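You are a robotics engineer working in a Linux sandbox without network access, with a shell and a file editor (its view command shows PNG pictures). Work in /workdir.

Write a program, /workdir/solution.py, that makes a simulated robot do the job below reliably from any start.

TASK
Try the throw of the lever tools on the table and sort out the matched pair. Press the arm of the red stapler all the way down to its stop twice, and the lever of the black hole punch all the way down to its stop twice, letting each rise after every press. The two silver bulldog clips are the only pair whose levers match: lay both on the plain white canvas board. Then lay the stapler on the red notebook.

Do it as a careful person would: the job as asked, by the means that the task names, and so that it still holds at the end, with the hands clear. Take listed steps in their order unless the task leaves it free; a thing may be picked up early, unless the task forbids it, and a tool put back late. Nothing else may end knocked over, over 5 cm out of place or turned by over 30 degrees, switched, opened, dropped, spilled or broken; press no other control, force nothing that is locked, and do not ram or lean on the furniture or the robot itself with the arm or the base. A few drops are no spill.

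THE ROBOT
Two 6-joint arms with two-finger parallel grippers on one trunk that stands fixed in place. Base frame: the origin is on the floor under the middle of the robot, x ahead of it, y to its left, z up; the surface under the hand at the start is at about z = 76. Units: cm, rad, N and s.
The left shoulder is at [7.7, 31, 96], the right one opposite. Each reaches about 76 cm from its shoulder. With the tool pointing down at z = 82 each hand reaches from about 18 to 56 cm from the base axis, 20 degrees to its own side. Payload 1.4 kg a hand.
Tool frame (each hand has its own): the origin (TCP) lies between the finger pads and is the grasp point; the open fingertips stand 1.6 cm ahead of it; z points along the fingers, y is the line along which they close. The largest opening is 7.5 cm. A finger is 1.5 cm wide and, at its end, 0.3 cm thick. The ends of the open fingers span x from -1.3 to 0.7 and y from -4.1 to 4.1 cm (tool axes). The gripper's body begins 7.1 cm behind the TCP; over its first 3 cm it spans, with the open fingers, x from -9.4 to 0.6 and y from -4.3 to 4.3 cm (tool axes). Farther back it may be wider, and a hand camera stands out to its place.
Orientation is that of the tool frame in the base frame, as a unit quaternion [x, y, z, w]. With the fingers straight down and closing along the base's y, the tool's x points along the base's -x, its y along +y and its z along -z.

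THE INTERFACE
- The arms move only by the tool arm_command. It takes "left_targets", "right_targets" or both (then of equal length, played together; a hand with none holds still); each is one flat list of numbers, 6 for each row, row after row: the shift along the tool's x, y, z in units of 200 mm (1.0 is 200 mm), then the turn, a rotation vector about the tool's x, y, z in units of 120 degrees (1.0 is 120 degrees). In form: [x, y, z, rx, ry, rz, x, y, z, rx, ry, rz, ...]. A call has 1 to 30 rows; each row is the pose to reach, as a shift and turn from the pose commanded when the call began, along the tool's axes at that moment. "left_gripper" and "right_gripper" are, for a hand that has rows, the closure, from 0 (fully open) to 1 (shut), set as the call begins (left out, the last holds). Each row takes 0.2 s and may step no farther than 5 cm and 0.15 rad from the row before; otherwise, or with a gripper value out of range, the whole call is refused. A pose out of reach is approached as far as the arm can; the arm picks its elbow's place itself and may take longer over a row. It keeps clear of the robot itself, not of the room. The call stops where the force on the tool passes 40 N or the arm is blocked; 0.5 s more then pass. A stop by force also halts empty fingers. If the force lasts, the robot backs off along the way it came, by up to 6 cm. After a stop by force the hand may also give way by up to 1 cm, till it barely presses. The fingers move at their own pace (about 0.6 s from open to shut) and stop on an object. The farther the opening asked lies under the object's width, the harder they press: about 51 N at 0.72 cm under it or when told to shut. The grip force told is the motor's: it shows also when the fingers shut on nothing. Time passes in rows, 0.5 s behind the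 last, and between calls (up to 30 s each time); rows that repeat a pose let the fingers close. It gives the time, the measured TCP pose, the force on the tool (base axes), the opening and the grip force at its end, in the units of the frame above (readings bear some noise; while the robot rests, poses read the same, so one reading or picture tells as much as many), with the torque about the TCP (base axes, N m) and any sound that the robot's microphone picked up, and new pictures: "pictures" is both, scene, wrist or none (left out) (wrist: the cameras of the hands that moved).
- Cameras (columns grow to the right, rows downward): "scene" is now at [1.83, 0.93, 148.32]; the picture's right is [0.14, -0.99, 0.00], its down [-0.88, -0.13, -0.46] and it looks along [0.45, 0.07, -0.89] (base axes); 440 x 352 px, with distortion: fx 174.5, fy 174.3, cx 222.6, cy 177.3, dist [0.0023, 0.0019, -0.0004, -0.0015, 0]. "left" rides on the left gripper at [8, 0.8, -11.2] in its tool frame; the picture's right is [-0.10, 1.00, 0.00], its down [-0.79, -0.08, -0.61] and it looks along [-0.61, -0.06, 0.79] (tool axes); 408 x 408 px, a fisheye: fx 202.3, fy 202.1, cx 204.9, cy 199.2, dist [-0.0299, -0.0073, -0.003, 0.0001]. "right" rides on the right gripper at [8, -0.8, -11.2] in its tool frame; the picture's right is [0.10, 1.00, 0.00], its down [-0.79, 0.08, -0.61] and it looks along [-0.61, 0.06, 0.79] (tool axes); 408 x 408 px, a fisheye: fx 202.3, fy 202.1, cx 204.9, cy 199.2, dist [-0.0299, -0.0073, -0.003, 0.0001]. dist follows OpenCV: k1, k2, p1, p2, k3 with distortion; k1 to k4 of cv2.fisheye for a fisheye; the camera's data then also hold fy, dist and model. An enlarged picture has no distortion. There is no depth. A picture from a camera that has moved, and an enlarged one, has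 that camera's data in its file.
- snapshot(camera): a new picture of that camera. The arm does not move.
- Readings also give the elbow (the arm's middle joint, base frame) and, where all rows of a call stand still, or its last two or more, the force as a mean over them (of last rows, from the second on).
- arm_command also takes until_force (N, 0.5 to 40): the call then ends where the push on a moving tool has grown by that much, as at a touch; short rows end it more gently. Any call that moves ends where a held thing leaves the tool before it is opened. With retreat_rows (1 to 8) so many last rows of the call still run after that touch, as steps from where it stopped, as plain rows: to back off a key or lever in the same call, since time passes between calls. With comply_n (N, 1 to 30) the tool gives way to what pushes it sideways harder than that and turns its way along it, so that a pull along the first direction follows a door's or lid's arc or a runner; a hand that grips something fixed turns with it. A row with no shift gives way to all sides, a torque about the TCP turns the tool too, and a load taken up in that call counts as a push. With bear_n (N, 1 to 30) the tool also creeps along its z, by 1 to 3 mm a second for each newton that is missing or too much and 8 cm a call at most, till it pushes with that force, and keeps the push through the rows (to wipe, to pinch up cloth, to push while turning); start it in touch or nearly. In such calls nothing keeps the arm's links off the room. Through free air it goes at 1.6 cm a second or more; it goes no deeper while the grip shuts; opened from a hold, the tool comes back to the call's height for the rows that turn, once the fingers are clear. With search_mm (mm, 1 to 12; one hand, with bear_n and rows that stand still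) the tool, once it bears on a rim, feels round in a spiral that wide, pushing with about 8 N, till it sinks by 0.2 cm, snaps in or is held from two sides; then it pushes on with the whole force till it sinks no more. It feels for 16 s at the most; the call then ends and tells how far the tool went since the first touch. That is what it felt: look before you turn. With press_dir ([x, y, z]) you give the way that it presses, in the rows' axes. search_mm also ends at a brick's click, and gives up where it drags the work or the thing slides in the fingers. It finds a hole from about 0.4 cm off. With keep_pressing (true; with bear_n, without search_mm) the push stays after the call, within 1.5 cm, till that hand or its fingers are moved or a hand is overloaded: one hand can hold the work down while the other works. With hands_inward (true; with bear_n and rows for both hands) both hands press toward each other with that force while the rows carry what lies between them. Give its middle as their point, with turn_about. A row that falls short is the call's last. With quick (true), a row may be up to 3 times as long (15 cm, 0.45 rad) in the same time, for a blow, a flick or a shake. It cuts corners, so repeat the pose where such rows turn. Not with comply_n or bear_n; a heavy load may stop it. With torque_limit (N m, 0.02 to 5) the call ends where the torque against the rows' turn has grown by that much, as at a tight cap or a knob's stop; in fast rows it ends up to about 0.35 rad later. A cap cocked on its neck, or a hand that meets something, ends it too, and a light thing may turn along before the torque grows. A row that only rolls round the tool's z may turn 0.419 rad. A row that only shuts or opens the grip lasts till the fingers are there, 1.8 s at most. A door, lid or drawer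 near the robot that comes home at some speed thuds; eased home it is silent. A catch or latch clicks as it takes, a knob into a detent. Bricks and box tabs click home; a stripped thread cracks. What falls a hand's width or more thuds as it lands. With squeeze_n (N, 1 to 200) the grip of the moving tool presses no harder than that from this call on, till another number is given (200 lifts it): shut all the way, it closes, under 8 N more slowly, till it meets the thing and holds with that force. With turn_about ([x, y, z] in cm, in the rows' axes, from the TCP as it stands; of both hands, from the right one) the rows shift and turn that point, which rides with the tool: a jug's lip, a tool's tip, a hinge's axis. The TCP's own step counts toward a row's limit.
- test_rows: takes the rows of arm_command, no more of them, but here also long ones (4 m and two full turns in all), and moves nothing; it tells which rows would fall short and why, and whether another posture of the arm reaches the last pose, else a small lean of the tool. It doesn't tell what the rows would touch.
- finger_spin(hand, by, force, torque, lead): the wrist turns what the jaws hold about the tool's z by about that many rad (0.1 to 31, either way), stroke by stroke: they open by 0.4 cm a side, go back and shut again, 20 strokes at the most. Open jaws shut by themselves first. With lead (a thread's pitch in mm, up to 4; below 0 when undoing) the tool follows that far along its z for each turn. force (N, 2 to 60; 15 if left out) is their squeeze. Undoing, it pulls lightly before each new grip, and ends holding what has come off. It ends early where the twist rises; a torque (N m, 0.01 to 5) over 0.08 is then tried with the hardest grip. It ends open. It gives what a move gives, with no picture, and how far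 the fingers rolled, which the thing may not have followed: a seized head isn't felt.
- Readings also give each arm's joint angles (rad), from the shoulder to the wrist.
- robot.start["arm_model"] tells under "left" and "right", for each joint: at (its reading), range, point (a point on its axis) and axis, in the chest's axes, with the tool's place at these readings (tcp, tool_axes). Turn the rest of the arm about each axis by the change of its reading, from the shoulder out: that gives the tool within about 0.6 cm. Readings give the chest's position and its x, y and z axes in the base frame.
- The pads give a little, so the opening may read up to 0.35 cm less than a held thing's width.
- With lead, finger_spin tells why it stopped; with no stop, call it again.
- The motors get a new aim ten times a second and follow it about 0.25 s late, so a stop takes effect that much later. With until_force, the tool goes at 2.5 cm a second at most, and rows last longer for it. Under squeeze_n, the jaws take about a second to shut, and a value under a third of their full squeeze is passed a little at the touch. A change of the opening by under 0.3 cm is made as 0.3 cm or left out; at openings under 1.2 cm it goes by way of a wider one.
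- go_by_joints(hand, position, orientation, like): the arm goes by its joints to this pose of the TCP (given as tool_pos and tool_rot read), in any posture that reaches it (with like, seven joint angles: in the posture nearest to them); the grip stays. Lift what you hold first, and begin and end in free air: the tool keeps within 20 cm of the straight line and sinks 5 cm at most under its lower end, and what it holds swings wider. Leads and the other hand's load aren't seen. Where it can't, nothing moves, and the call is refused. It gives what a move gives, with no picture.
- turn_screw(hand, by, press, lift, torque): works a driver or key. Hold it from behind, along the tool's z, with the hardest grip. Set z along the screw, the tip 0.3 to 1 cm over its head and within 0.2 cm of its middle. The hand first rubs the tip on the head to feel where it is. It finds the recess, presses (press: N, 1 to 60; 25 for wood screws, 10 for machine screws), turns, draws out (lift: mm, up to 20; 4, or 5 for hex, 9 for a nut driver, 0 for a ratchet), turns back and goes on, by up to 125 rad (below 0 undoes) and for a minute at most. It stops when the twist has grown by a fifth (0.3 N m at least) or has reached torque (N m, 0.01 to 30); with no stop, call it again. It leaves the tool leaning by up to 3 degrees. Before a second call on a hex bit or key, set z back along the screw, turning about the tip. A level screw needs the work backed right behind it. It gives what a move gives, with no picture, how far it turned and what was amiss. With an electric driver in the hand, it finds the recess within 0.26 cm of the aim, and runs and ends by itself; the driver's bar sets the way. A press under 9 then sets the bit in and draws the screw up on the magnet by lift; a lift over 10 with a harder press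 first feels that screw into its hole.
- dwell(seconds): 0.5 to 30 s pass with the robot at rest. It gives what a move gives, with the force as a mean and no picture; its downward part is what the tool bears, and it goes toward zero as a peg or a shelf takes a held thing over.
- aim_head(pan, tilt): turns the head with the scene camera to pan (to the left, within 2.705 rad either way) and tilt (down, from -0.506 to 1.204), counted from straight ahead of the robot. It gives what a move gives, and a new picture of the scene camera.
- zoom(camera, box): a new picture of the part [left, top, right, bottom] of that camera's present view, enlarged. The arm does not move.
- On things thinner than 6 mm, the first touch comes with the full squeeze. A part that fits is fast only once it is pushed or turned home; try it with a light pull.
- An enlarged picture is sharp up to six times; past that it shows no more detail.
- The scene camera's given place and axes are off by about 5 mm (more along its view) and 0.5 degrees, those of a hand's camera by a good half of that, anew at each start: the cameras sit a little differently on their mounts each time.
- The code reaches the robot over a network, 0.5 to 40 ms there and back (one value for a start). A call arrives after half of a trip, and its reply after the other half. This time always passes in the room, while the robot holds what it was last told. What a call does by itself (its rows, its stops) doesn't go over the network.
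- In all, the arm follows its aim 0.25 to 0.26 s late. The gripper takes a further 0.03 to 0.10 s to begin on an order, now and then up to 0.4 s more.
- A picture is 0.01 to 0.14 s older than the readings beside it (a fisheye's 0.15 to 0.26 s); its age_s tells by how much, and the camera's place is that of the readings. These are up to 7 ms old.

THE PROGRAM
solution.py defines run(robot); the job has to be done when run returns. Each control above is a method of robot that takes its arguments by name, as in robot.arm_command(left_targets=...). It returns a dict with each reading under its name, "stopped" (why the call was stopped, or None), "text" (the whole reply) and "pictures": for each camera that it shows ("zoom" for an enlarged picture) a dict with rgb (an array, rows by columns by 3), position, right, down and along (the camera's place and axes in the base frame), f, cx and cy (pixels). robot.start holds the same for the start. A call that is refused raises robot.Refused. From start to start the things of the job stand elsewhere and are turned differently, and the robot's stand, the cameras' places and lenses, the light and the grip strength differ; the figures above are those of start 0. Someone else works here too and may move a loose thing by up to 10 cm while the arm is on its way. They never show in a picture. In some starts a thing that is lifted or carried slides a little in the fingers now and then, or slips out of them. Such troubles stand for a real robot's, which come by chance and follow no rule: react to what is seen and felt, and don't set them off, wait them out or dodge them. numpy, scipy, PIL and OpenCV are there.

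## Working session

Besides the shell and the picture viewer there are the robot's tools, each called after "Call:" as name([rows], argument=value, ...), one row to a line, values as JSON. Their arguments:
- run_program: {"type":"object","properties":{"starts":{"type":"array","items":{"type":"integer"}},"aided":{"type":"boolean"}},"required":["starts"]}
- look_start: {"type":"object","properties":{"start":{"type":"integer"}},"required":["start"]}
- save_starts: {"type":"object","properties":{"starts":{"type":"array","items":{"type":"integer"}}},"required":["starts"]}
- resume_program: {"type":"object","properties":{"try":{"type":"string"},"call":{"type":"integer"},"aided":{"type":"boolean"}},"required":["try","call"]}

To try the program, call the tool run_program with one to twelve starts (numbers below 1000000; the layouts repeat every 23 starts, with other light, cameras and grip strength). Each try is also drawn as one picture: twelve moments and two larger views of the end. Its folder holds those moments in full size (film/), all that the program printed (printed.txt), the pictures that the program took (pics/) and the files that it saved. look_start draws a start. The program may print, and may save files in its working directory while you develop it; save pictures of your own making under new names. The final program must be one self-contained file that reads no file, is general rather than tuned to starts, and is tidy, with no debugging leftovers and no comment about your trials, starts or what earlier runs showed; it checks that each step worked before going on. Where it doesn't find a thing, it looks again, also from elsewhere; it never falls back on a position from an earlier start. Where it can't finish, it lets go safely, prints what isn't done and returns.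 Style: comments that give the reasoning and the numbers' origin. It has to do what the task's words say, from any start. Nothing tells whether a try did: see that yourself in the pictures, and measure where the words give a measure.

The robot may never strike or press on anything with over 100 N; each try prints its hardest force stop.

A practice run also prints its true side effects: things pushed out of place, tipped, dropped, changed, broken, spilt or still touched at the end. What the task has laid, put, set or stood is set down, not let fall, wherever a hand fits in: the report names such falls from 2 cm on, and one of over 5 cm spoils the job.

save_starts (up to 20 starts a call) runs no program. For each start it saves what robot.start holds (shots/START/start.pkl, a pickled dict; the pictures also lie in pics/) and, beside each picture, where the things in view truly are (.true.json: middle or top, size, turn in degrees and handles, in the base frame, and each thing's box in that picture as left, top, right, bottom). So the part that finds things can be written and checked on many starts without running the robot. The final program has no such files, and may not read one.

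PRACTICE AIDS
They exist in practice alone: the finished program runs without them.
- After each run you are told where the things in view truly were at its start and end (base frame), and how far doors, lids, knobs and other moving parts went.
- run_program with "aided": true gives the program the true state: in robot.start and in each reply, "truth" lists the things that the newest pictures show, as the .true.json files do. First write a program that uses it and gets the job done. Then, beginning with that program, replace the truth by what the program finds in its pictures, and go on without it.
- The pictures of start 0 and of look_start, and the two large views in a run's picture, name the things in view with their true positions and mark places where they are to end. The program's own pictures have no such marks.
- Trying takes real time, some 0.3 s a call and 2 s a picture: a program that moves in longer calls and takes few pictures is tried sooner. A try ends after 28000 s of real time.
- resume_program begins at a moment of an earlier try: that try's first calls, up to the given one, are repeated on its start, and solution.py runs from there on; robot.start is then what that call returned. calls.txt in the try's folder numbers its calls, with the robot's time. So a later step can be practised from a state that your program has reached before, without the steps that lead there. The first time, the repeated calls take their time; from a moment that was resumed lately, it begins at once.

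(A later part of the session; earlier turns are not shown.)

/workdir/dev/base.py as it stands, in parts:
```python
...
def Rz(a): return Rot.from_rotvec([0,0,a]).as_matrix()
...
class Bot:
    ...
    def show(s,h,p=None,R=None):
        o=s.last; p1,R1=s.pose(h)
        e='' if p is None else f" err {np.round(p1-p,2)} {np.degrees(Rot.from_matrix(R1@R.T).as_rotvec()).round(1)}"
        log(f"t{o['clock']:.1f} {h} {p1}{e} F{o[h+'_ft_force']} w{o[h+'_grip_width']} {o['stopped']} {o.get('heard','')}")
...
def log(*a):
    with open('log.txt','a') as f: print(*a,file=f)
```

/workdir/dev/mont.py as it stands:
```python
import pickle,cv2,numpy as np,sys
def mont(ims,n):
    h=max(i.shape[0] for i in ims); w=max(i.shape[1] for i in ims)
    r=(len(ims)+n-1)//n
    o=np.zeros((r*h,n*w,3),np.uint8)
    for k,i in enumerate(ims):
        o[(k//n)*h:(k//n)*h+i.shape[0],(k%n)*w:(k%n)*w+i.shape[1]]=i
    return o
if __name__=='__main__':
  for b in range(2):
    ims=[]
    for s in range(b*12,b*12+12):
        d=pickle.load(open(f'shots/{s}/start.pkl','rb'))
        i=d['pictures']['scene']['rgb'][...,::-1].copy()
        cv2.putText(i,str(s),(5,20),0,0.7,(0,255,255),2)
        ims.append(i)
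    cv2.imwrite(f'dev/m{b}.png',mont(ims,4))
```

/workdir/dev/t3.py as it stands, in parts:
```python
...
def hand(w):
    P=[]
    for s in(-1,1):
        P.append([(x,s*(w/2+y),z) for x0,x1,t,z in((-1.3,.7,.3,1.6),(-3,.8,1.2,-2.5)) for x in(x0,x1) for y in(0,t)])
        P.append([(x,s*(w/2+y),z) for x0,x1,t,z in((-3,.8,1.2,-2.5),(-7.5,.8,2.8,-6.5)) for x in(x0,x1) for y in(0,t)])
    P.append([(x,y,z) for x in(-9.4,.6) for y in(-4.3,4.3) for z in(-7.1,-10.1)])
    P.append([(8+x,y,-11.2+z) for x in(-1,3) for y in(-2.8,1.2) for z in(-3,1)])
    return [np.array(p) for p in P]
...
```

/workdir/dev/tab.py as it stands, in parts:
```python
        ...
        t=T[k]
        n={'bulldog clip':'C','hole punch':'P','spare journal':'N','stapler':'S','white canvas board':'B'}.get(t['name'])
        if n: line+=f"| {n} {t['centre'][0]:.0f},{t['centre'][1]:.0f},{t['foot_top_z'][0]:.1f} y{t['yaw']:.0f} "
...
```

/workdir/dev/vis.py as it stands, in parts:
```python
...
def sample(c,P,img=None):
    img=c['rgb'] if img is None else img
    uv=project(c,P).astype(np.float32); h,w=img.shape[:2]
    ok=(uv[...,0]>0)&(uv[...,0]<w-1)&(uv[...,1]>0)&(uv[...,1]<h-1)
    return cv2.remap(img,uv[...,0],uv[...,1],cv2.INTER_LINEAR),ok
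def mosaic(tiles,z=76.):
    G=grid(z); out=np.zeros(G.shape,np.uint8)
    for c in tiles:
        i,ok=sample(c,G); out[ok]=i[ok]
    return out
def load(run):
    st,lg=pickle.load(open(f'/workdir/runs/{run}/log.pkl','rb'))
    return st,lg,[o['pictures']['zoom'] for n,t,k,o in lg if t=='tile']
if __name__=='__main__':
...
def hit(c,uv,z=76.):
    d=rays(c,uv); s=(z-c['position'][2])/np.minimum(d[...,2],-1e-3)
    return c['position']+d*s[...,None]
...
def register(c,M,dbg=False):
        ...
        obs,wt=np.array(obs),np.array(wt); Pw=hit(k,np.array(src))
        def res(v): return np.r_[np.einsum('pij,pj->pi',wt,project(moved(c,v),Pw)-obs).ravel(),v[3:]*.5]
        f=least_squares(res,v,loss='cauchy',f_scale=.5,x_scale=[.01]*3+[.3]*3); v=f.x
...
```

View /workdir/dev/a.png

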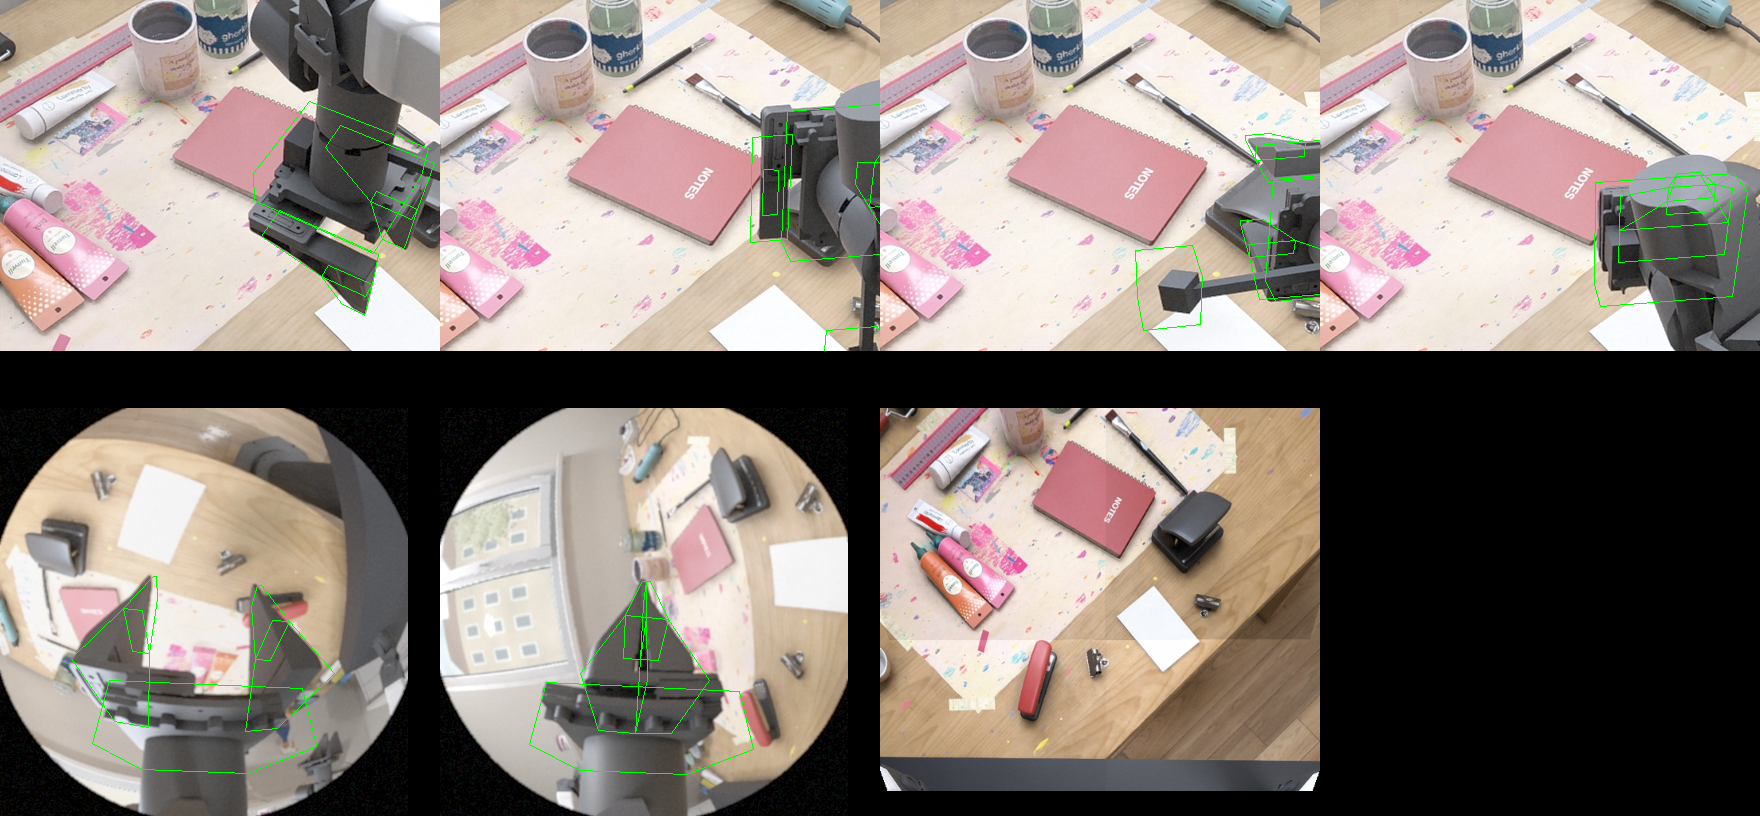

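```bash
cd /workdir/dev; cat > t.py <<'E'
from vis import *
import json
np.set_printoptions(suppress=True,linewidth=200,precision=2)
def wood(M):
    px=M.reshape(-1,3).astype(float)+6; px=px[px[:,0]>0.6*np.percentile(px[:,0],85)]
    w=np.log(px[:,0]/px[:,2]); g=np.log(px[:,1]/px[:,2])
    lo,hi=np.percentile(g,[65,90]); return np.median(px[(g>lo)&(g<hi)],0)
S={}
for s in range(40):
    d=pickle.load(open(f'../shots/{s}/start.pkl','rb')); c=d['pictures']['scene']; M=mosaic([c]); W=wood(M)
    T={t['name']:t for t in json.load(open(f'../shots/{s}/pics/000_scene.true.json'))['things']}
    def col(P): 
        v=sample(c,np.array(P,float)[None])[0][0].astype(float); l=np.log((np.median(v,0)+6)/W); return np.r_[l[0],l[2],l[0]-l[1],l[2]-l[1]]
    def patch(t,z,r,o=(0,0)):
        return [np.r_[(np.array([o[0]+i*r,o[1]+j*r,0])@Rz(np.radians(t['yaw'])).T)[:2]+t['centre'][:2],z] for i in(-1,0,1) for j in(-1,0,1)]
    S.setdefault('wood',[]).append(np.r_[W,np.log(W[0]/W[2])])
    for n,z,r in(('white canvas board',76.3,2),('spare journal',77.4,3),('stapler',81.3,.4)):
        if n in T:
            v=col(patch(T[n],z,r))
            if v[0]>-.6: S.setdefault(n,[]).append(v)
    if 'hole punch' in T:
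        v=col(patch(T['hole punch'],76,1.5,(-28,12)))
        if v[0]>-.2: S.setdefault('paper',[]).append(v)
for k,v in S.items(): print(k,len(v)); print(np.percentile(v,[0,10,50,90,100],axis=0).T)
E
python3 t.py
```

```text
wood 40
[[174.   183.9  197.   216.5  259.  ]
 [129.   144.9  164.   179.2  210.  ]
 [ 88.   102.8  125.   137.2  153.  ]
 [  0.37   0.42   0.49   0.58   0.72]]
white canvas board 39
[[ 0.01  0.16  0.21  0.27  0.32]
 [ 0.53  0.62  0.69  0.76  0.8 ]
 [-0.23 -0.21 -0.19 -0.18 -0.15]
 [ 0.23  0.25  0.28  0.31  0.33]]
spare journal 36
[[-0.17 -0.01  0.07  0.13  0.2 ]
 [-0.36 -0.2   0.07  0.25  0.34]
 [ 0.01  0.14  0.28  0.5   0.62]
 [ 0.25  0.26  0.29  0.32  0.34]]
stapler 39
[[-0.27 -0.18 -0.02  0.1   0.24]
 [-0.63 -0.52 -0.29 -0.02  0.29]
 [ 0.2   0.39  0.52  0.61  0.64]
 [ 0.19  0.23  0.26  0.29  0.3 ]]
paper 40
[[ 0.    0.09  0.22  0.27  0.31]
 [-0.22  0.22  0.55  0.6   0.63]
 [-0.21 -0.16 -0.13  0.03  0.56]
 [ 0.13  0.16  0.2   0.23  0.31]]
```

```bash
mkdir -p /workdir/src; cd /workdir/src; cat > 1_head.py <<'E'
"""Press the stapler and the hole punch twice each, lay both bulldog clips on the
canvas board, then lay the stapler on the notebook.

Before every step the arms go aside and the head camera makes a map of the table,
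in which the things are found by their outlines. The arms' readings are off by up to
2 cm and 6 degrees, so each picture of a hand camera is matched with that map: this
tells where the hand truly is, and whether the thing still lies where it was seen.

Units are cm, rad and N, in the base frame as the head camera sees it.
A thing's pose is (x, y, yaw); a hand's pose is (x, y, z, yaw, tilt).
"""
import cv2
import numpy as np
from scipy import ndimage
from scipy.optimize import least_squares
from scipy.spatial.transform import Rotation

TABLE = 76.0
UP = np.array([0.0, 0.0, 1.0])


class Setback(Exception):
    """A step has not worked; it is begun anew after a fresh look."""


def wrap(angle):
    return (angle + np.pi) % (2 * np.pi) - np.pi


def ramp(value, low, high):
    return np.clip((value - low) / (high - low), 0, 1)


def dot(a, b):
    return (a * b).sum(-1)


def turn(rotvec):
    return Rotation.from_rotvec(rotvec).as_matrix()


def spin(points, yaw):
    """Points (..., 2 or 3) turned about the vertical."""
    c, s = np.cos(yaw), np.sin(yaw)
    x, y = points[..., 0], points[..., 1]
    parts = [c * x - s * y, s * x + c * y, *np.moveaxis(points[..., 2:], -1, 0)]
    return np.stack(np.broadcast_arrays(*parts), -1)


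def placed(points, pose):
    """A thing's own points in the base frame, the thing standing on the table."""
    return spin(np.asarray(points, float), pose[2]) + (pose[0], pose[1], TABLE)


# ---------------------------------------------------------------- shapes

def slab(profile, half_width):
    """Corners of an (x, z) profile drawn out to both sides in y."""
    return np.array([(x, s * half_width, z) for x, z in profile for s in (-1, 1)], float)


def block(x0, x1, half_width, height):
    return slab([(x0, 0), (x1, 0), (x1, height), (x0, height)], half_width)


def rounded(half_length, half_width, height):
    return np.r_[block(0.5 - half_length, half_length - 0.5, half_width, height),
                 block(-half_length, half_length, half_width - 0.5, height)]


CIRCLE = np.linspace(0, 2 * np.pi, 12, endpoint=False)


def clip_handle(x, z, slope, radius=0.85):
    along = radius * np.cos(CIRCLE)
    return np.c_[x - along * np.cos(slope), radius * np.sin(CIRCLE), z + along * np.sin(slope)]


# Each thing as convex parts with a colour, measured from close pictures of it.
SHAPES = {
    # Hinge at +x; the red arm rises toward the nose.
    "stapler": [
        ("dark", rounded(7.4, 1.85, 0.7)),
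        ("dark", block(4.0, 6.5, 1.4, 3.0)),
        ("scarlet", np.r_[slab([(7.0, 3.2), (0, 4.8), (-4, 5.0), (-6.9, 5.1)], 1.75),
                          slab([(6.75, 4.1), (0, 5.55), (-6.6, 5.7)], 1.35)])],
    # Hinge at +x; the lever rises toward -x.
    "hole punch": [
        ("dark", rounded(5.25, 5.75, 1.5)),
        ("dark", block(0, 4.2, 5.1, 3.9)),
        ("dark", np.r_[slab([(3.8, 3.85)], 4.8),
                       slab([(-0.2, 6.2), (-4.8, 7.45), (-4.8, 6.7)], 5.25)])],
    # Jaws with their lip at +x, the barrel, one handle lying and one standing up.
    "clip": [
        ("dark", slab([(2.2, 0), (0.4, 0), (1.0, 1.7)], 2.55)),
        ("dark", slab(np.c_[0.3 + 0.68 * np.cos(CIRCLE), 0.9 + 0.68 * np.sin(CIRCLE)], 2.35)),
        ("dark", clip_handle(-1.35, 0.2, 0)),
        ("dark", np.r_[slab([(0.4, 0.1)], 1.7), slab([(-1.35, 0.1)], 0.3)]),
        ("dark", clip_handle(-0.15, 2.85, 0.9)),
        ("dark", np.r_[slab([(1.0, 1.7)], 1.7), slab([(-0.15, 2.85)], 0.3)])],
    "board": [("white", slab([(-5, 0.3), (5, 0.3)], 7.5))],
    "notebook": [("red", slab([(-7.6, 1.4), (7.6, 1.4)], 10.5))],
}
# Half sizes and height of what things are laid on, and the outlines of those things.
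TARGETS = {"board": ((5.0, 7.5), 0.3), "notebook": ((7.5, 10.4), 1.4)}
FOOTPRINTS = {"clip": np.r_[slab([(2.2, 0), (-0.4, 0)], 2.55), slab([(-2.2, 0)], 0.6)][:, :2],
              "stapler": slab([(-7.4, 0), (7.4, 0)], 1.8)[:, :2]}

# Sections of a finger in the tool's axes: z, x from, x to, thickness. The first is as
# specified; the others are measured from pictures of the hand.
FINGER = np.array([(1.6, -1.3, 0.7, 0.3), (-2.5, -3.0, 0.8, 1.2), (-6.5, -7.5, 0.8, 2.9)])
HAND_BODY = np.array([(x, y, z) for x in np.linspace(-9.4, 0.6, 6)
                      for y in np.linspace(-4.6, 4.6, 5) for z in (-7.1, -10.1)])
# The camera is a 2.2 cm cube on a stalk; this box covers it on either hand.
HAND_CAMERA = np.array([(x, y, z) for x in (7.4, 10.4) for y in (-2, 0, 2) for z in (-10.8, -13.8)]
                       + [(x, 0, -11) for x in (2.5, 5)])


def finger_points(opening, side, depths, across=2):
    sections = [[np.interp(-z, -FINGER[:, 0], FINGER[:, i]) for i in (1, 2, 3)] for z in depths]
    return np.array([(x, side * (opening / 2 + y), z) for z, (x0, x1, thick) in zip(depths, sections)
                     for x in np.linspace(x0, x1, across) for y in (0, thick)])


def hand_points(opening):
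    """Points on the hand, in the tool's axes, for keeping it clear of things."""
    depths = np.linspace(1.6, -6.5, 7)
    return np.r_[finger_points(opening, 1, depths, 3), finger_points(opening, -1, depths, 3),
                 HAND_BODY, HAND_CAMERA]


E
cat > 2_cam.py <<'E'
# ---------------------------------------------------------------- cameras

# The mapped part of the table covers all that the arms reach in front of the robot.
MAP_X, MAP_Y, MAP_SCALE = (12.0, 88.0), (-48.0, 48.0), 6.0
MAP_SIZE = (int(np.ptp(MAP_X) * MAP_SCALE), int(np.ptp(MAP_Y) * MAP_SCALE))


def project(cam, points):
    """Pixels (column, row) of points. The head camera's slight distortion is left out:
    everything is measured in its enlarged pictures, which have none."""
    d = np.asarray(points, float) - cam["position"]
    x, y, z = d @ cam["right"], d @ cam["down"], d @ cam["along"]
    if cam.get("model") == "fisheye":
        r = np.hypot(x, y) + 1e-9
        angle = np.minimum(np.arctan2(r, z), 1.5)
        scale = angle * np.polyval([*cam["dist"][::-1], 1], angle ** 2) / r
    else:
        scale = 1 / np.maximum(z, 1e-3)
    return np.stack([cam["cx"] + cam["f"] * x * scale,
                     cam["cy"] + cam.get("fy", cam["f"]) * y * scale], -1)


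def on_table(cam, pixels):
    """Where the rays of these pixels meet the table."""
    x = (pixels[..., 0] - cam["cx"]) / cam["f"]
    y = (pixels[..., 1] - cam["cy"]) / cam.get("fy", cam["f"])
    z = np.ones_like(x)
    if cam.get("model") == "fisheye":
        r = angle = np.hypot(x, y) + 1e-9
        for _ in range(6):
            angle = np.minimum(r / np.polyval([*cam["dist"][::-1], 1], angle ** 2), 1.5)
        z = r / np.tan(angle)
    ray = np.stack([x, y, z], -1) @ np.array([cam["right"], cam["down"], cam["along"]])
    return cam["position"] + ray * (TABLE - cam["position"][2]) / np.minimum(ray[..., 2:], -1e-3)


def pixel_grid(shape):
    return np.dstack(np.meshgrid(np.arange(shape[1]), np.arange(shape[0]))).astype(float)


def looking_down(eye):
    """A made-up camera at eye whose picture of the table is the map."""
    return {"position": np.asarray(eye, float), "right": np.array([0.0, -1, 0]),
            "down": np.array([-1.0, 0, 0]), "along": -UP, "f": MAP_SCALE * (eye[2] - TABLE),
            "cx": (MAP_Y[1] - eye[1]) * MAP_SCALE, "cy": (MAP_X[1] - eye[0]) * MAP_SCALE}


MAP_POINTS = on_table(looking_down((0, 0, 150)), pixel_grid(MAP_SIZE))


def sample(cam, image, points):
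    """What cam's image shows at a grid of points; 0 outside it."""
    pixels = project(cam, points).astype(np.float32)
    return cv2.remap(image.astype(np.float32), pixels[..., 0], pixels[..., 1], cv2.INTER_LINEAR)


def shifted(cam, change):
    """The camera moved by change[:3] and turned by the rotation vector change[3:]."""
    axes = {name: turn(change[3:]) @ cam[name] for name in ("right", "down", "along")}
    return {**cam, **axes, "position": cam["position"] + change[:3]}


def blur(image, sigma):
    return cv2.GaussianBlur(image.astype(np.float32), (0, 0), sigma)


def grow(mask, radius):
    disc = cv2.getStructuringElement(cv2.MORPH_ELLIPSE, (2 * int(radius) + 1,) * 2)
    return cv2.dilate(mask.astype(np.uint8), disc) > 0


def shrink(mask, radius):
    return ~grow(~mask, radius)


def paint(image, pixels, value):
    """Fills the convex hull of pixels, to a sixteenth of a pixel."""
    hull = cv2.convexHull(np.rint(np.clip(pixels, -2000, 2000) * 16).astype(np.int32))
    cv2.fillConvexPoly(image, hull, value, cv2.LINE_8, 4)


def edges(image, strong):
    """Edge direction as a doubled angle, so that it makes no difference which side is the
    lighter; its length tends to 1 for slopes over strong."""
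    gx, gy = cv2.Sobel(image, -1, 1, 0) / 8, cv2.Sobel(image, -1, 0, 1) / 8
    xx, yy, xy = (np.atleast_3d(g).mean(2) for g in (gx * gx, gy * gy, gx * gy))
    power = xx + yy + 1e-9
    return np.dstack([xx - yy, 2 * xy]) * (np.tanh(np.sqrt(power) / strong) / power)[..., None]


class View:
    """A picture made ready for finding things. Its colours are given as multiples of the
    table's wood, which takes out each camera's brightness and cast."""

    def __init__(self, cam, colours, seen):
        self.cam, self.colours, self.seen = cam, colours, seen
        # The 0.04 keeps the grain of black pixels from looking like colour.
        r, g, b = cv2.split(np.log(blur(colours, 0.7) + 0.04) - np.float32(np.log(1.04)))
        # In these logarithms, (r - g, b - g) is (-0.19, 0.28) for grey and white, (-0.13,
        # 0.20) for the paper, (0.52, 0.26) for the stapler and (0.28, 0.29) for the glossy
        # notebook. So redness is 0 for all that is wood, paper or grey.
        redness = (r - g) + 0.65 * (b - g)
        lit = ramp(r, -1.1, -0.8)
        red = ramp(redness, 0.14, 0.28) * lit
        grey = ramp(b - g, 0.13, 0.22) * ramp(-r, -0.02, 0.15)
        self.colour = {
            "red": red,
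            "scarlet": ramp(redness, 0.25, 0.45) * lit,
            "dark": np.maximum(ramp(-r, 0.45, 0.8), grey) * (1 - red),
            "white": ramp(b, 0.2, 0.4) * (1 - red) * (0.5 + 0.5 * ramp(b - g, 0.2, 0.25)),
        }
        self.edges = edges(np.log(blur(colours, 0.9) + 0.2), 0.035)

    def top_down(self):
        return View(looking_down(self.cam["position"]), sample(self.cam, self.colours, MAP_POINTS),
                    sample(self.cam, self.seen, MAP_POINTS) > 0.99)


def make_map(whole, tiles):
    """Joins the head camera's enlarged pictures into one View from above."""
    overview = sample(whole, whole["rgb"], MAP_POINTS)
    rgb = overview.copy()
    for tile in tiles:
        part = sample(tile, tile["rgb"], MAP_POINTS)
        inside = sample(tile, np.ones(tile["rgb"].shape[:2]), MAP_POINTS) > 0.999
        # Each picture has an exposure of its own.
        usable = inside & (overview.min(2) > 40) & (overview.max(2) < 245)
        rgb[inside] = part[inside] * np.median(overview[usable] / (part[usable] + 0.1), 0)
    # Of the bright pixels, the wood is the third that has the least blue.
    bright = rgb[rgb[..., 0] > 0.6 * np.percentile(rgb[..., 0], 85)]
    yellowness = bright[:, 1] / (bright[:, 2] + 1)
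    low, high = np.percentile(yellowness, (65, 90))
    colours = rgb / np.median(bright[(yellowness > low) & (yellowness < high)], 0)
    # The table is the hull of the largest bright region. The dark beyond its edge is left
    # out, or it would pass for part of a clip lying there.
    regions, _ = ndimage.label(shrink(blur(colours[..., 0], 1) > 0.6, 2))
    largest = regions == 1 + np.bincount(regions.ravel())[1:].argmax()
    table = np.zeros(MAP_SIZE, np.uint8)
    paint(table, np.argwhere(largest)[:, ::-1], 1)
    return View(looking_down(whole["position"]), colours, table > 0)


def texture(colours):
    """Grain and spots, without shading and at an even contrast."""
    log = np.log(colours + 0.07)
    return np.tanh((blur(log, 1.2) - blur(log, 4.5)) / 0.04)


def match_patches(cam, detail, usable, table, reach):
    """Compares patches of a hand picture with the map as cam would see it. Returns their
    middles and, for each, the likeness at all shifts up to reach pixels."""
    half = 10
    points = on_table(cam, pixel_grid(usable.shape))
    # Beyond 55 cm the table is seen at too flat an angle.
    known = (sample(table.cam, table.seen, points) > 0.99) & (
        np.linalg.norm(points - cam["position"], axis=2) < 55)
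    expected = texture(sample(table.cam, table.colours, points)) * shrink(known, 3)[..., None]
    expected = np.pad(expected, ((reach, reach), (reach, reach), (0, 0)))
    good = shrink(usable & known, half + 2)
    middles = [(x, y) for y in range(half, good.shape[0] - half, 12)
               for x in range(half, good.shape[1] - half, 12) if good[y, x]]
    far = half + 1 + 2 * reach
    likeness = [cv2.matchTemplate(expected[y - half:y + far, x - half:x + far],
                                  detail[y - half:y + half + 1, x - half:x + half + 1],
                                  cv2.TM_CCOEFF_NORMED) for x, y in middles]
    return np.array(middles), np.array(likeness)


def peak(likeness):
    """The best shift to a fraction of a pixel, and a weight matrix that is small along the
    wood's grain, where the shift is not determined. None if nothing matches."""
    row, col = np.unravel_index(likeness.argmax(), likeness.shape)
    if likeness[row, col] < 0.45 or min(row, col) == 0 or max(row, col) == len(likeness) - 1:
        return None
    q = likeness[row - 1:row + 2, col - 1:col + 2]
    slope = np.array([q[1, 2] - q[1, 0], q[2, 1] - q[0, 1]]) / 2
    mixed = (q[2, 2] + q[0, 0] - q[0, 2] - q[2, 0]) / 4
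    sharpness, axes = np.linalg.eigh(-np.array([[q[1, 2] + q[1, 0] - 2 * q[1, 1], mixed],
                                                [mixed, q[2, 1] + q[0, 1] - 2 * q[1, 1]]]))
    sharpness = np.maximum(sharpness, 1e-3)
    shift = np.array([col, row]) - len(likeness) // 2 + np.clip(axes @ (slope @ axes / sharpness), -1, 1)
    return shift, (axes * np.sqrt(sharpness / 0.1)) @ axes.T


def register(cam, usable, table):
    """The change of a hand camera's pose that makes its picture agree with the map, or None."""
    detail = texture(cam["rgb"] / np.float32(170))
    # First a vote among all turns up to 7 degrees, which move the picture by up to 28 px.
    reach = 28
    middles, likeness = match_patches(cam, detail, usable, table, reach)
    if len(middles) < 20:
        return None
    points = on_table(cam, middles)
    flow = np.stack([(project(shifted(cam, 1e-3 * axis), points) - middles) / 1e-3
                     for axis in np.eye(6)[3:]], -1)
    turns = np.radians(np.mgrid[-7:7.1:0.5, -7:7.1:0.5, -7:7.1:0.5].reshape(3, -1).T)
    at = np.clip(np.rint(reach - np.einsum("pij,tj->tpi", flow, turns)), 0, 2 * reach).astype(int)
    votes = ndimage.maximum_filter(np.maximum(likeness, 0) ** 2, (1, 3, 3))
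    change = np.r_[0, 0, 0, turns[votes[np.arange(len(middles)), at[..., 1], at[..., 0]].sum(1).argmax()]]
    # Then all six values. Things that stand up from the table fall out as outliers.
    for reach in (7, 4):
        guess = shifted(cam, change)
        middles, likeness = match_patches(guess, detail, usable, table, reach)
        matches = [(middle, *found) for middle, found in zip(middles, map(peak, likeness)) if found]
        if len(matches) < 20:
            return None
        middles, shifts, weights = map(np.array, zip(*matches))
        points = on_table(guess, middles + shifts)

        def misfit(trial):
            error = np.einsum("pij,pj->pi", weights, project(shifted(cam, trial), points) - middles)
            return np.r_[error.ravel(), 0.5 * trial[:3]]

        fit = least_squares(misfit, change, loss="cauchy", f_scale=0.5, x_scale=[0.3] * 3 + [0.01] * 3)
        change = fit.x
    agreeing = np.linalg.norm(fit.fun[:-3].reshape(-1, 2), axis=1) < 1
    return change if agreeing.sum() >= 20 and agreeing.mean() > 0.5 else None


E
cat > 3_find.py <<'E'
# ---------------------------------------------------------------- finding things

# Least likeness at which a thing counts as found.
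FOUND = {"stapler": 0.55, "hole punch": 0.55, "clip": 0.42, "board": 0.5, "notebook": 0.5}


class Outline:
    """How a thing at a pose would look in a camera, within a window of its picture."""

    def __init__(self, cam, kind, pose, base=0.0):
        parts = [(colour, project(cam, placed(corners + base * UP, pose))) for colour, corners in SHAPES[kind]]
        corners = np.clip(np.concatenate([pixels for _, pixels in parts]), -100, 700)
        # The thing is compared with a rim of about 0.9 cm around it.
        rim = int(np.clip(0.9 * np.linalg.norm(np.ptp(project(cam, placed([(0, 0, 0), (0, 0.7, 0), (0.7, 0, 0)], pose)), axis=0)), 3, 10))
        self.low = np.floor(corners.min(0)).astype(int) - rim - 1
        self.size = np.ceil(corners.max(0)).astype(int) + rim + 2 - self.low
        self.names = list(dict.fromkeys(colour for colour, _ in parts))
        # Drawn three times too large and then reduced, so that the edges lie between pixels.
        labels = np.zeros(3 * self.size[::-1], np.uint8)
        for colour, pixels in parts:
            paint(labels, 3 * (pixels - self.low) + 1, 1 + self.names.index(colour))
        self.areas = np.dstack([cv2.resize((labels == 1 + i).astype(np.float32), tuple(self.size),
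                                           interpolation=cv2.INTER_AREA) for i in range(len(self.names))])
        whole = self.areas.sum(2)
        self.rim = grow(whole > 0.5, rim) * (1 - whole)
        self.edges = edges(blur(self.areas, 0.6), 0.5)

    def window(self, image, spare=0):
        return cv2.warpAffine(image.astype(np.float32, copy=False), np.c_[np.eye(2), spare - self.low],
                              tuple(self.size + 2 * spare), flags=cv2.INTER_NEAREST)

    def likeness(self, view, spare=0):
        """From 0 to 1, for all shifts up to spare pixels: half of it for the colours being
        inside the outline and not around it, half for edges that run along it."""
        seen = self.window(view.seen, spare)

        def total(image, weights):
            if spare:
                return cv2.matchTemplate(image, weights.astype(np.float32), cv2.TM_CCORR)
            return np.array([[(image * weights).sum()]])

        def share(value, weights):
            # What is hidden doesn't count, but at least half of the thing has to show.
            return value / np.maximum(total(seen, weights), 0.5 * weights.sum() + 1e-6)

        whole, colour = self.areas.sum(2), 0
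        for name, area in zip(self.names, np.moveaxis(self.areas, 2, 0)):
            image = self.window(view.colour[name], spare) * seen
            colour += share(total(image, area), whole) - (
                share(total(image, self.rim), self.rim) * area.sum() / (whole.sum() + 1e-6))
        along = total(self.window(view.edges, spare) * seen[..., None], self.edges)
        return (colour + share(along, np.linalg.norm(self.edges, axis=2))) / 2


def refine(view, kind, pose, base=0.0, steps=(0.4, 0.2, 0.1)):
    """Climbs from pose to the best fit nearby. Returns the likeness and the pose."""
    def likeness(trial):
        return Outline(view.cam, kind, trial, base).likeness(view).item()

    # A turn is scaled so that it moves the thing's ends as far as a shift does.
    radius = max(np.abs(corners[:, :2]).max() for _, corners in SHAPES[kind])
    moves = [s * m for m in np.diag([1, 1, 1 / radius]) for s in (1, -1)]
    best = likeness(pose), np.array(pose, float)
    for step in steps:
        for _ in range(6):
            trials = [best[1] + step * spin(move, pose[2]) for move in moves]
            better = max(((likeness(trial), trial) for trial in trials), key=lambda fit: fit[0])
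            if better[0] <= best[0]:
                break
            best = better
    return best


def fit_near(view, kind, spot, base=0.0):
    """The best fit at any yaw within a few cm of spot, in a view from above."""
    spare = int(MAP_SCALE * (2 if kind == "clip" else 4))
    fits = []
    for yaw in np.radians(np.arange(0, 180 if kind in TARGETS else 360, 10 if kind == "clip" else 6)):
        likeness = Outline(view.cam, kind, (*spot, yaw), base).likeness(view, spare)
        shift = np.array(np.unravel_index(likeness.argmax(), likeness.shape)) - spare
        fits.append((likeness.max(), (*(spot - shift / MAP_SCALE), yaw)))
    fits.sort(reverse=True)
    if fits[0][0] < 0.6 * FOUND[kind]:
        return fits[0][0], np.array(fits[0][1])
    # An outline can fit nearly as well the other way round, so the best such pose competes.
    other = next(pose for _, pose in fits if abs(wrap(pose[2] - fits[0][1][2])) > 0.7)
    return max((refine(view, kind, pose, base) for pose in (fits[0][1], other)), key=lambda fit: fit[0])


def likely_spots(view, kind, free, count):
    """The strongest patches of the thing's main colour and about its size."""
    width = {"clip": 1.2, "stapler": 1.5}.get(kind, 3.0) * MAP_SCALE
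    image = view.colour[SHAPES[kind][-1][0]] * free
    if kind == "board":
        # The paper is nearly as white, but a little darker in blue.
        image = image * view.colours[..., 2]
    strength = blur(image, width) - 0.5 * blur(image, 2.5 * width)
    spots = []
    for _ in range(count):
        row, col = np.unravel_index(strength.argmax(), strength.shape)
        if strength[row, col] < 0.08:
            break
        spots.append(MAP_POINTS[row, col, :2])
        cv2.circle(strength, (int(col), int(row)), int(2.5 * width), 0, -1)
    return spots


def cover(view, kind, pose, base=0.0):
    """The pixels of a view that a thing hides."""
    mask = np.zeros(view.seen.shape, np.uint8)
    for _, corners in SHAPES[kind]:
        paint(mask, project(view.cam, placed(corners + base * UP, pose)), 1)
    return mask > 0


def inset(points, target, pose):
    """How far points (..., 2) lie inside the edges of the board or notebook."""
    return (TARGETS[target][0] - np.abs(spin(points - pose[:2], -pose[2]))).min(-1)


def support(things, spot):
    """Height above the table of the surface at spot."""
    return max([height for target, (_, height) in TARGETS.items()
                for pose in things.get(target, ()) if inset(np.asarray(spot[:2]), target, pose) > 0], default=0.0)


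def find_things(view, hints):
    """All things of the job in a view from above, as lists of poses by kind. hints are
    where things were seen or laid last; they are tried too, and have to fit like any other."""
    things, free = {}, view.seen.copy()
    for kind, wanted, tries in (("notebook", 1, 3), ("board", 1, 3), ("hole punch", 1, 3),
                                ("stapler", 1, 6), ("clip", 2, 10)):
        fits = [refine(view, kind, pose, support(things, pose)) for pose in hints.get(kind, ())]
        fits += [fit_near(view, kind, spot, support(things, spot))
                 for spot in likely_spots(view, kind, free, tries)]
        things[kind] = []
        for likeness, pose in sorted(fits, key=lambda fit: -fit[0]):
            DEBUG("fit", kind, round(float(likeness), 2), np.round(pose, 2))
            hidden = cover(view, kind, pose, support(things, pose))
            apart = all(np.hypot(*(pose - other)[:2]) > 2.5 for other in things[kind])
            # A clip's outline also fits parts of the larger dark things.
            alone = kind != "clip" or (hidden & free).sum() > 0.5 * hidden.sum()
            if likeness > FOUND[kind] and apart and alone and len(things[kind]) < wanted:
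                things[kind].append(pose)
                if kind in ("hole punch", "stapler"):
                    free &= ~grow(hidden, 3)
    return things


E
cat > ../dev/dbg.py <<'E'
def DEBUG(*a):
    with open('log.txt','a') as f: print(*a,file=f)
E
cat > ../dev/t.py <<'E'
import pickle,time,sys
src=''.join(open(f'/workdir/src/{n}.py').read() for n in('1_head','2_cam','3_find'))
L=[]
def DEBUG(*a): L.append(a)
exec(src)
from mont import mont
ims=[]
for r in('006_start2','006_start7','006_start18','007_start23','008_start5'):
    st,lg=pickle.load(open(f'/workdir/runs/{r}/log.pkl','rb'))
    T=[o['pictures']['zoom'] for n,t,k,o in lg if t=='tile']; W=[o['pictures']['scene'] for n,t,k,o in lg if t=='scene'][0]
    t0=time.time(); V=make_map(W,T); L.clear(); th=find_things(V,{}); print(r,round(time.time()-t0,1))
    names={'clip':'bulldog clip','notebook':'spare journal','board':'white canvas board'}
    tr=[o for n,t,k,o in lg if t=='scene'][0]['truth']
    for k,ps in th.items():
        e=[]
        for p in ps:
            t=min([t for t in tr if t['name']==names.get(k,k)],key=lambda t:np.hypot(*(p[:2]-t['centre'][:2])))
            e.append(np.r_[p[:2]-t['centre'][:2],np.degrees(wrap(p[2]-np.radians(t['yaw']+90*(k=='hole punch'))))].round(1).tolist())
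        print('  ',k,e,[a[2] for a in L if a[1]==k])
    im=(np.clip(V.colours*[180,140,100],0,255)*(.5+.5*V.seen[...,None])).astype(np.uint8)[...,::-1].copy()
    for k,ps in th.items():
        for p in ps: cv2.drawContours(im,cv2.findContours(cover(V,k,p).astype(np.uint8),0,2)[0],-1,(0,255,0),1)
    ims.append(im)
ims.append((np.dstack([V.colour[k] for k in('white','dark','red')])*255).astype(np.uint8))
cv2.imwrite('a.png',mont(ims,3))
E
cd ../dev; python3 t.py
```

```text
006_start2 12.6
   notebook [[0.6, -0.4, -0.2]] [0.78, 0.78, 0.78]
   board [[0.9, -0.5, -179.5]] [0.76, 0.35, 0.34]Traceback (most recent call last):
  File "/workdir/dev/t.py", line 17, in <module>
    t=min([t for t in tr if t['name']==names.get(k,k)],key=lambda t:np.hypot(*(p[:2]-t['centre'][:2])))
ValueError: min() iterable argument is empty
```

View /workdir/dev/a.png

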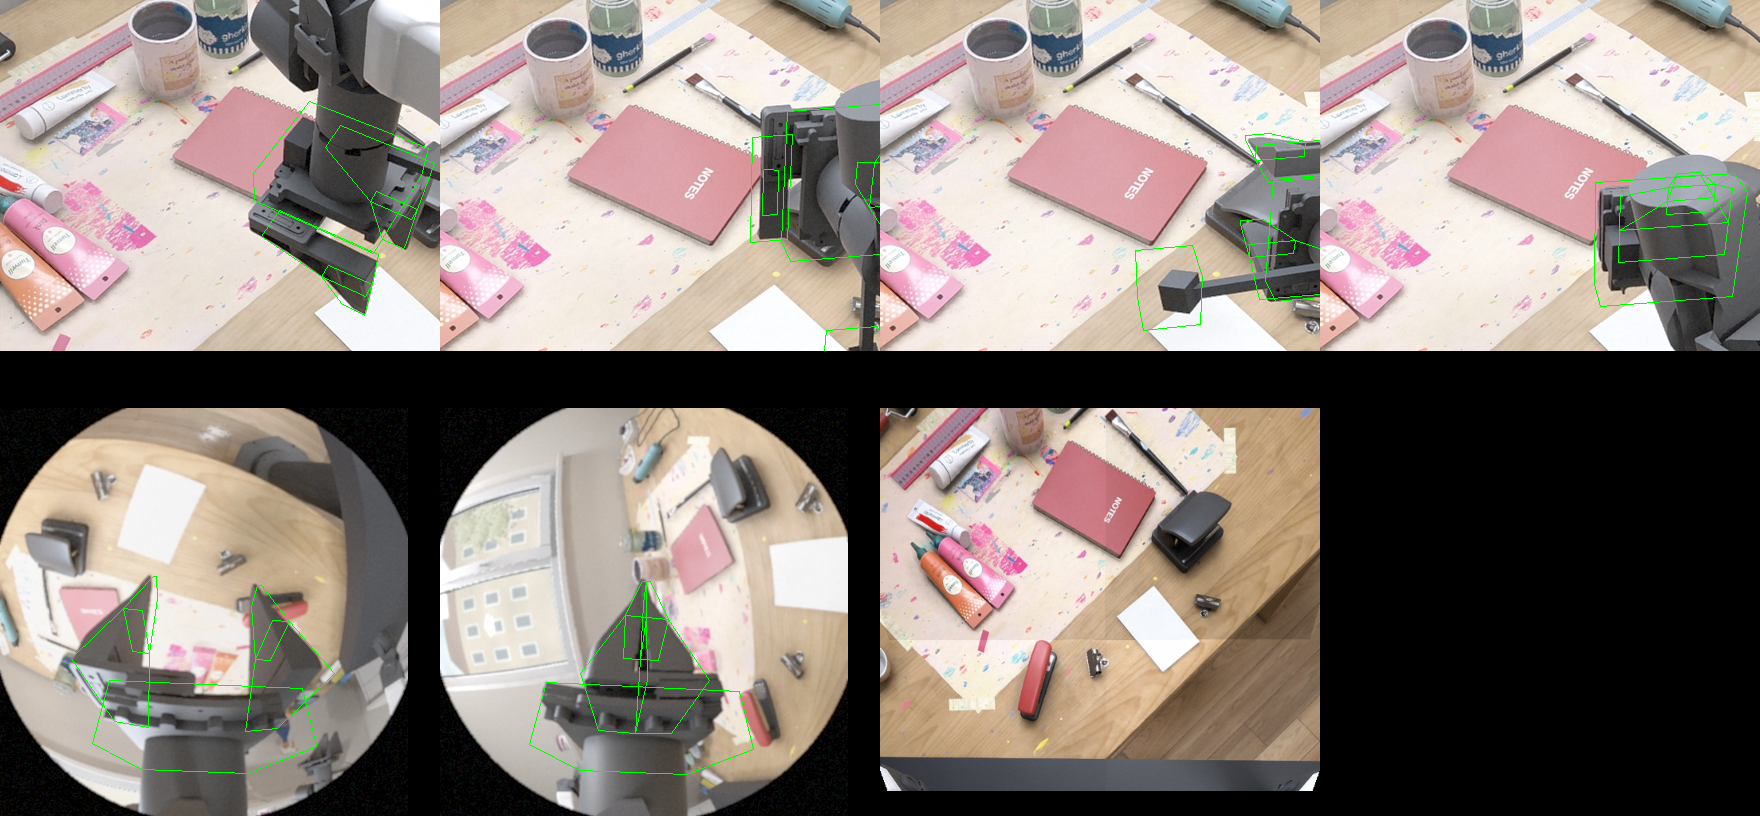

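```bash
cd /workdir/dev; sed -i "s/    tr=\[o for n,t,k,o in lg if t=='scene'\]\[0\]\['truth'\]/    tr=st['truth']+sum([o.get('truth',[]) for n,t,k,o in lg],[])/" t.py; python3 t.py
```

```text
006_start2 12.6
   notebook [[0.6, -0.4, -0.2]] [0.78, 0.78, 0.78]
   board [[0.9, -0.5, -179.5]] [0.76, 0.35, 0.34]
   hole punch [[1.0, -0.6, 0.0]] [0.74, 0.74, 0.3]
   stapler [[1.0, -0.4, -0.8]] [0.74, 0.74, 0.38, 0.3, 0.19, 0.15]
   clip [[1.0, -0.3, 0.2], [45.9, 26.3, -52.0]] [0.79, 0.7, 0.64, 0.6, 0.47, 0.41, 0.39, 0.38, 0.32, 0.29]
006_start7 12.7
   notebook [[0.3, -0.1, -179.6]] [0.85, 0.85, 0.38]
   board [[0.7, -0.1, -0.1]] [0.88, 0.37, 0.33]
   hole punch [[0.6, 0.1, 0.0]] [0.82, 0.45, 0.4]
   stapler [[0.6, -0.3, 0.8]] [0.87, 0.86, 0.4, 0.26, 0.14, 0.14]
   clip [[0.7, -0.3, 0.8], [0.9, -0.1, 0.8]] [0.79, 0.72, 0.42, 0.41, 0.41, 0.37, 0.36, 0.31, 0.31, 0.29]
006_start18 12.3
   notebook [[-0.1, -0.2, 0.2]] [0.78, 0.77, 0.36]
   board [[0.0, 0.0, -179.7]] [0.94, 0.45, 0.41]
   hole punch [[-0.1, -0.3, 0.0]] [0.8, 0.32, 0.24]
   stapler [[0.4, 0.4, -0.5]] [0.83, 0.83, 0.36, 0.29, 0.18, 0.17]
   clip [[0.0, 0.4, -1.8], [-0.1, -0.1, 0.0]] [0.75, 0.74, 0.52, 0.52, 0.5, 0.44, 0.44, 0.44, 0.43, 0.28]
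007_start23 12.5
   notebook [[1.7, 0.9, -0.5]] [0.7, 0.64, 0.47]
   board [[1.2, 0.6, 0.5]] [0.94, 0.53, 0.4]
   hole punch [[1.4, 0.4, 0.0]] [0.85, 0.25, 0.21]
   stapler [[1.3, 1.0, 0.1]] [0.88, 0.88, 0.4, 0.33, 0.3, 0.16]
   clip [[1.2, 0.3, 0.5], [0.9, 0.6, -2.2]] [0.74, 0.66, 0.5, 0.5, 0.44, 0.39, 0.39, 0.33, 0.3, 0.29]
008_start5 12.9
   notebook [[0.1, -0.2, -0.5]] [0.84, 0.83, 0.35]
   board [[0.3, -0.1, -0.3]] [0.92, 0.92, 0.37]
   hole punch [[0.3, -0.2, -0.0]] [0.84, 0.44, 0.3]
   stapler [[0.4, 0.1, 0.0]] [0.86, 0.42, 0.38, 0.22, 0.21, 0.1]
   clip [[0.3, -0.1, 0.0], [2.1, 46.9, 80.0]] [0.61, 0.6, 0.58, 0.48, 0.48, 0.39, 0.34, 0.3, 0.25, 0.24]
```

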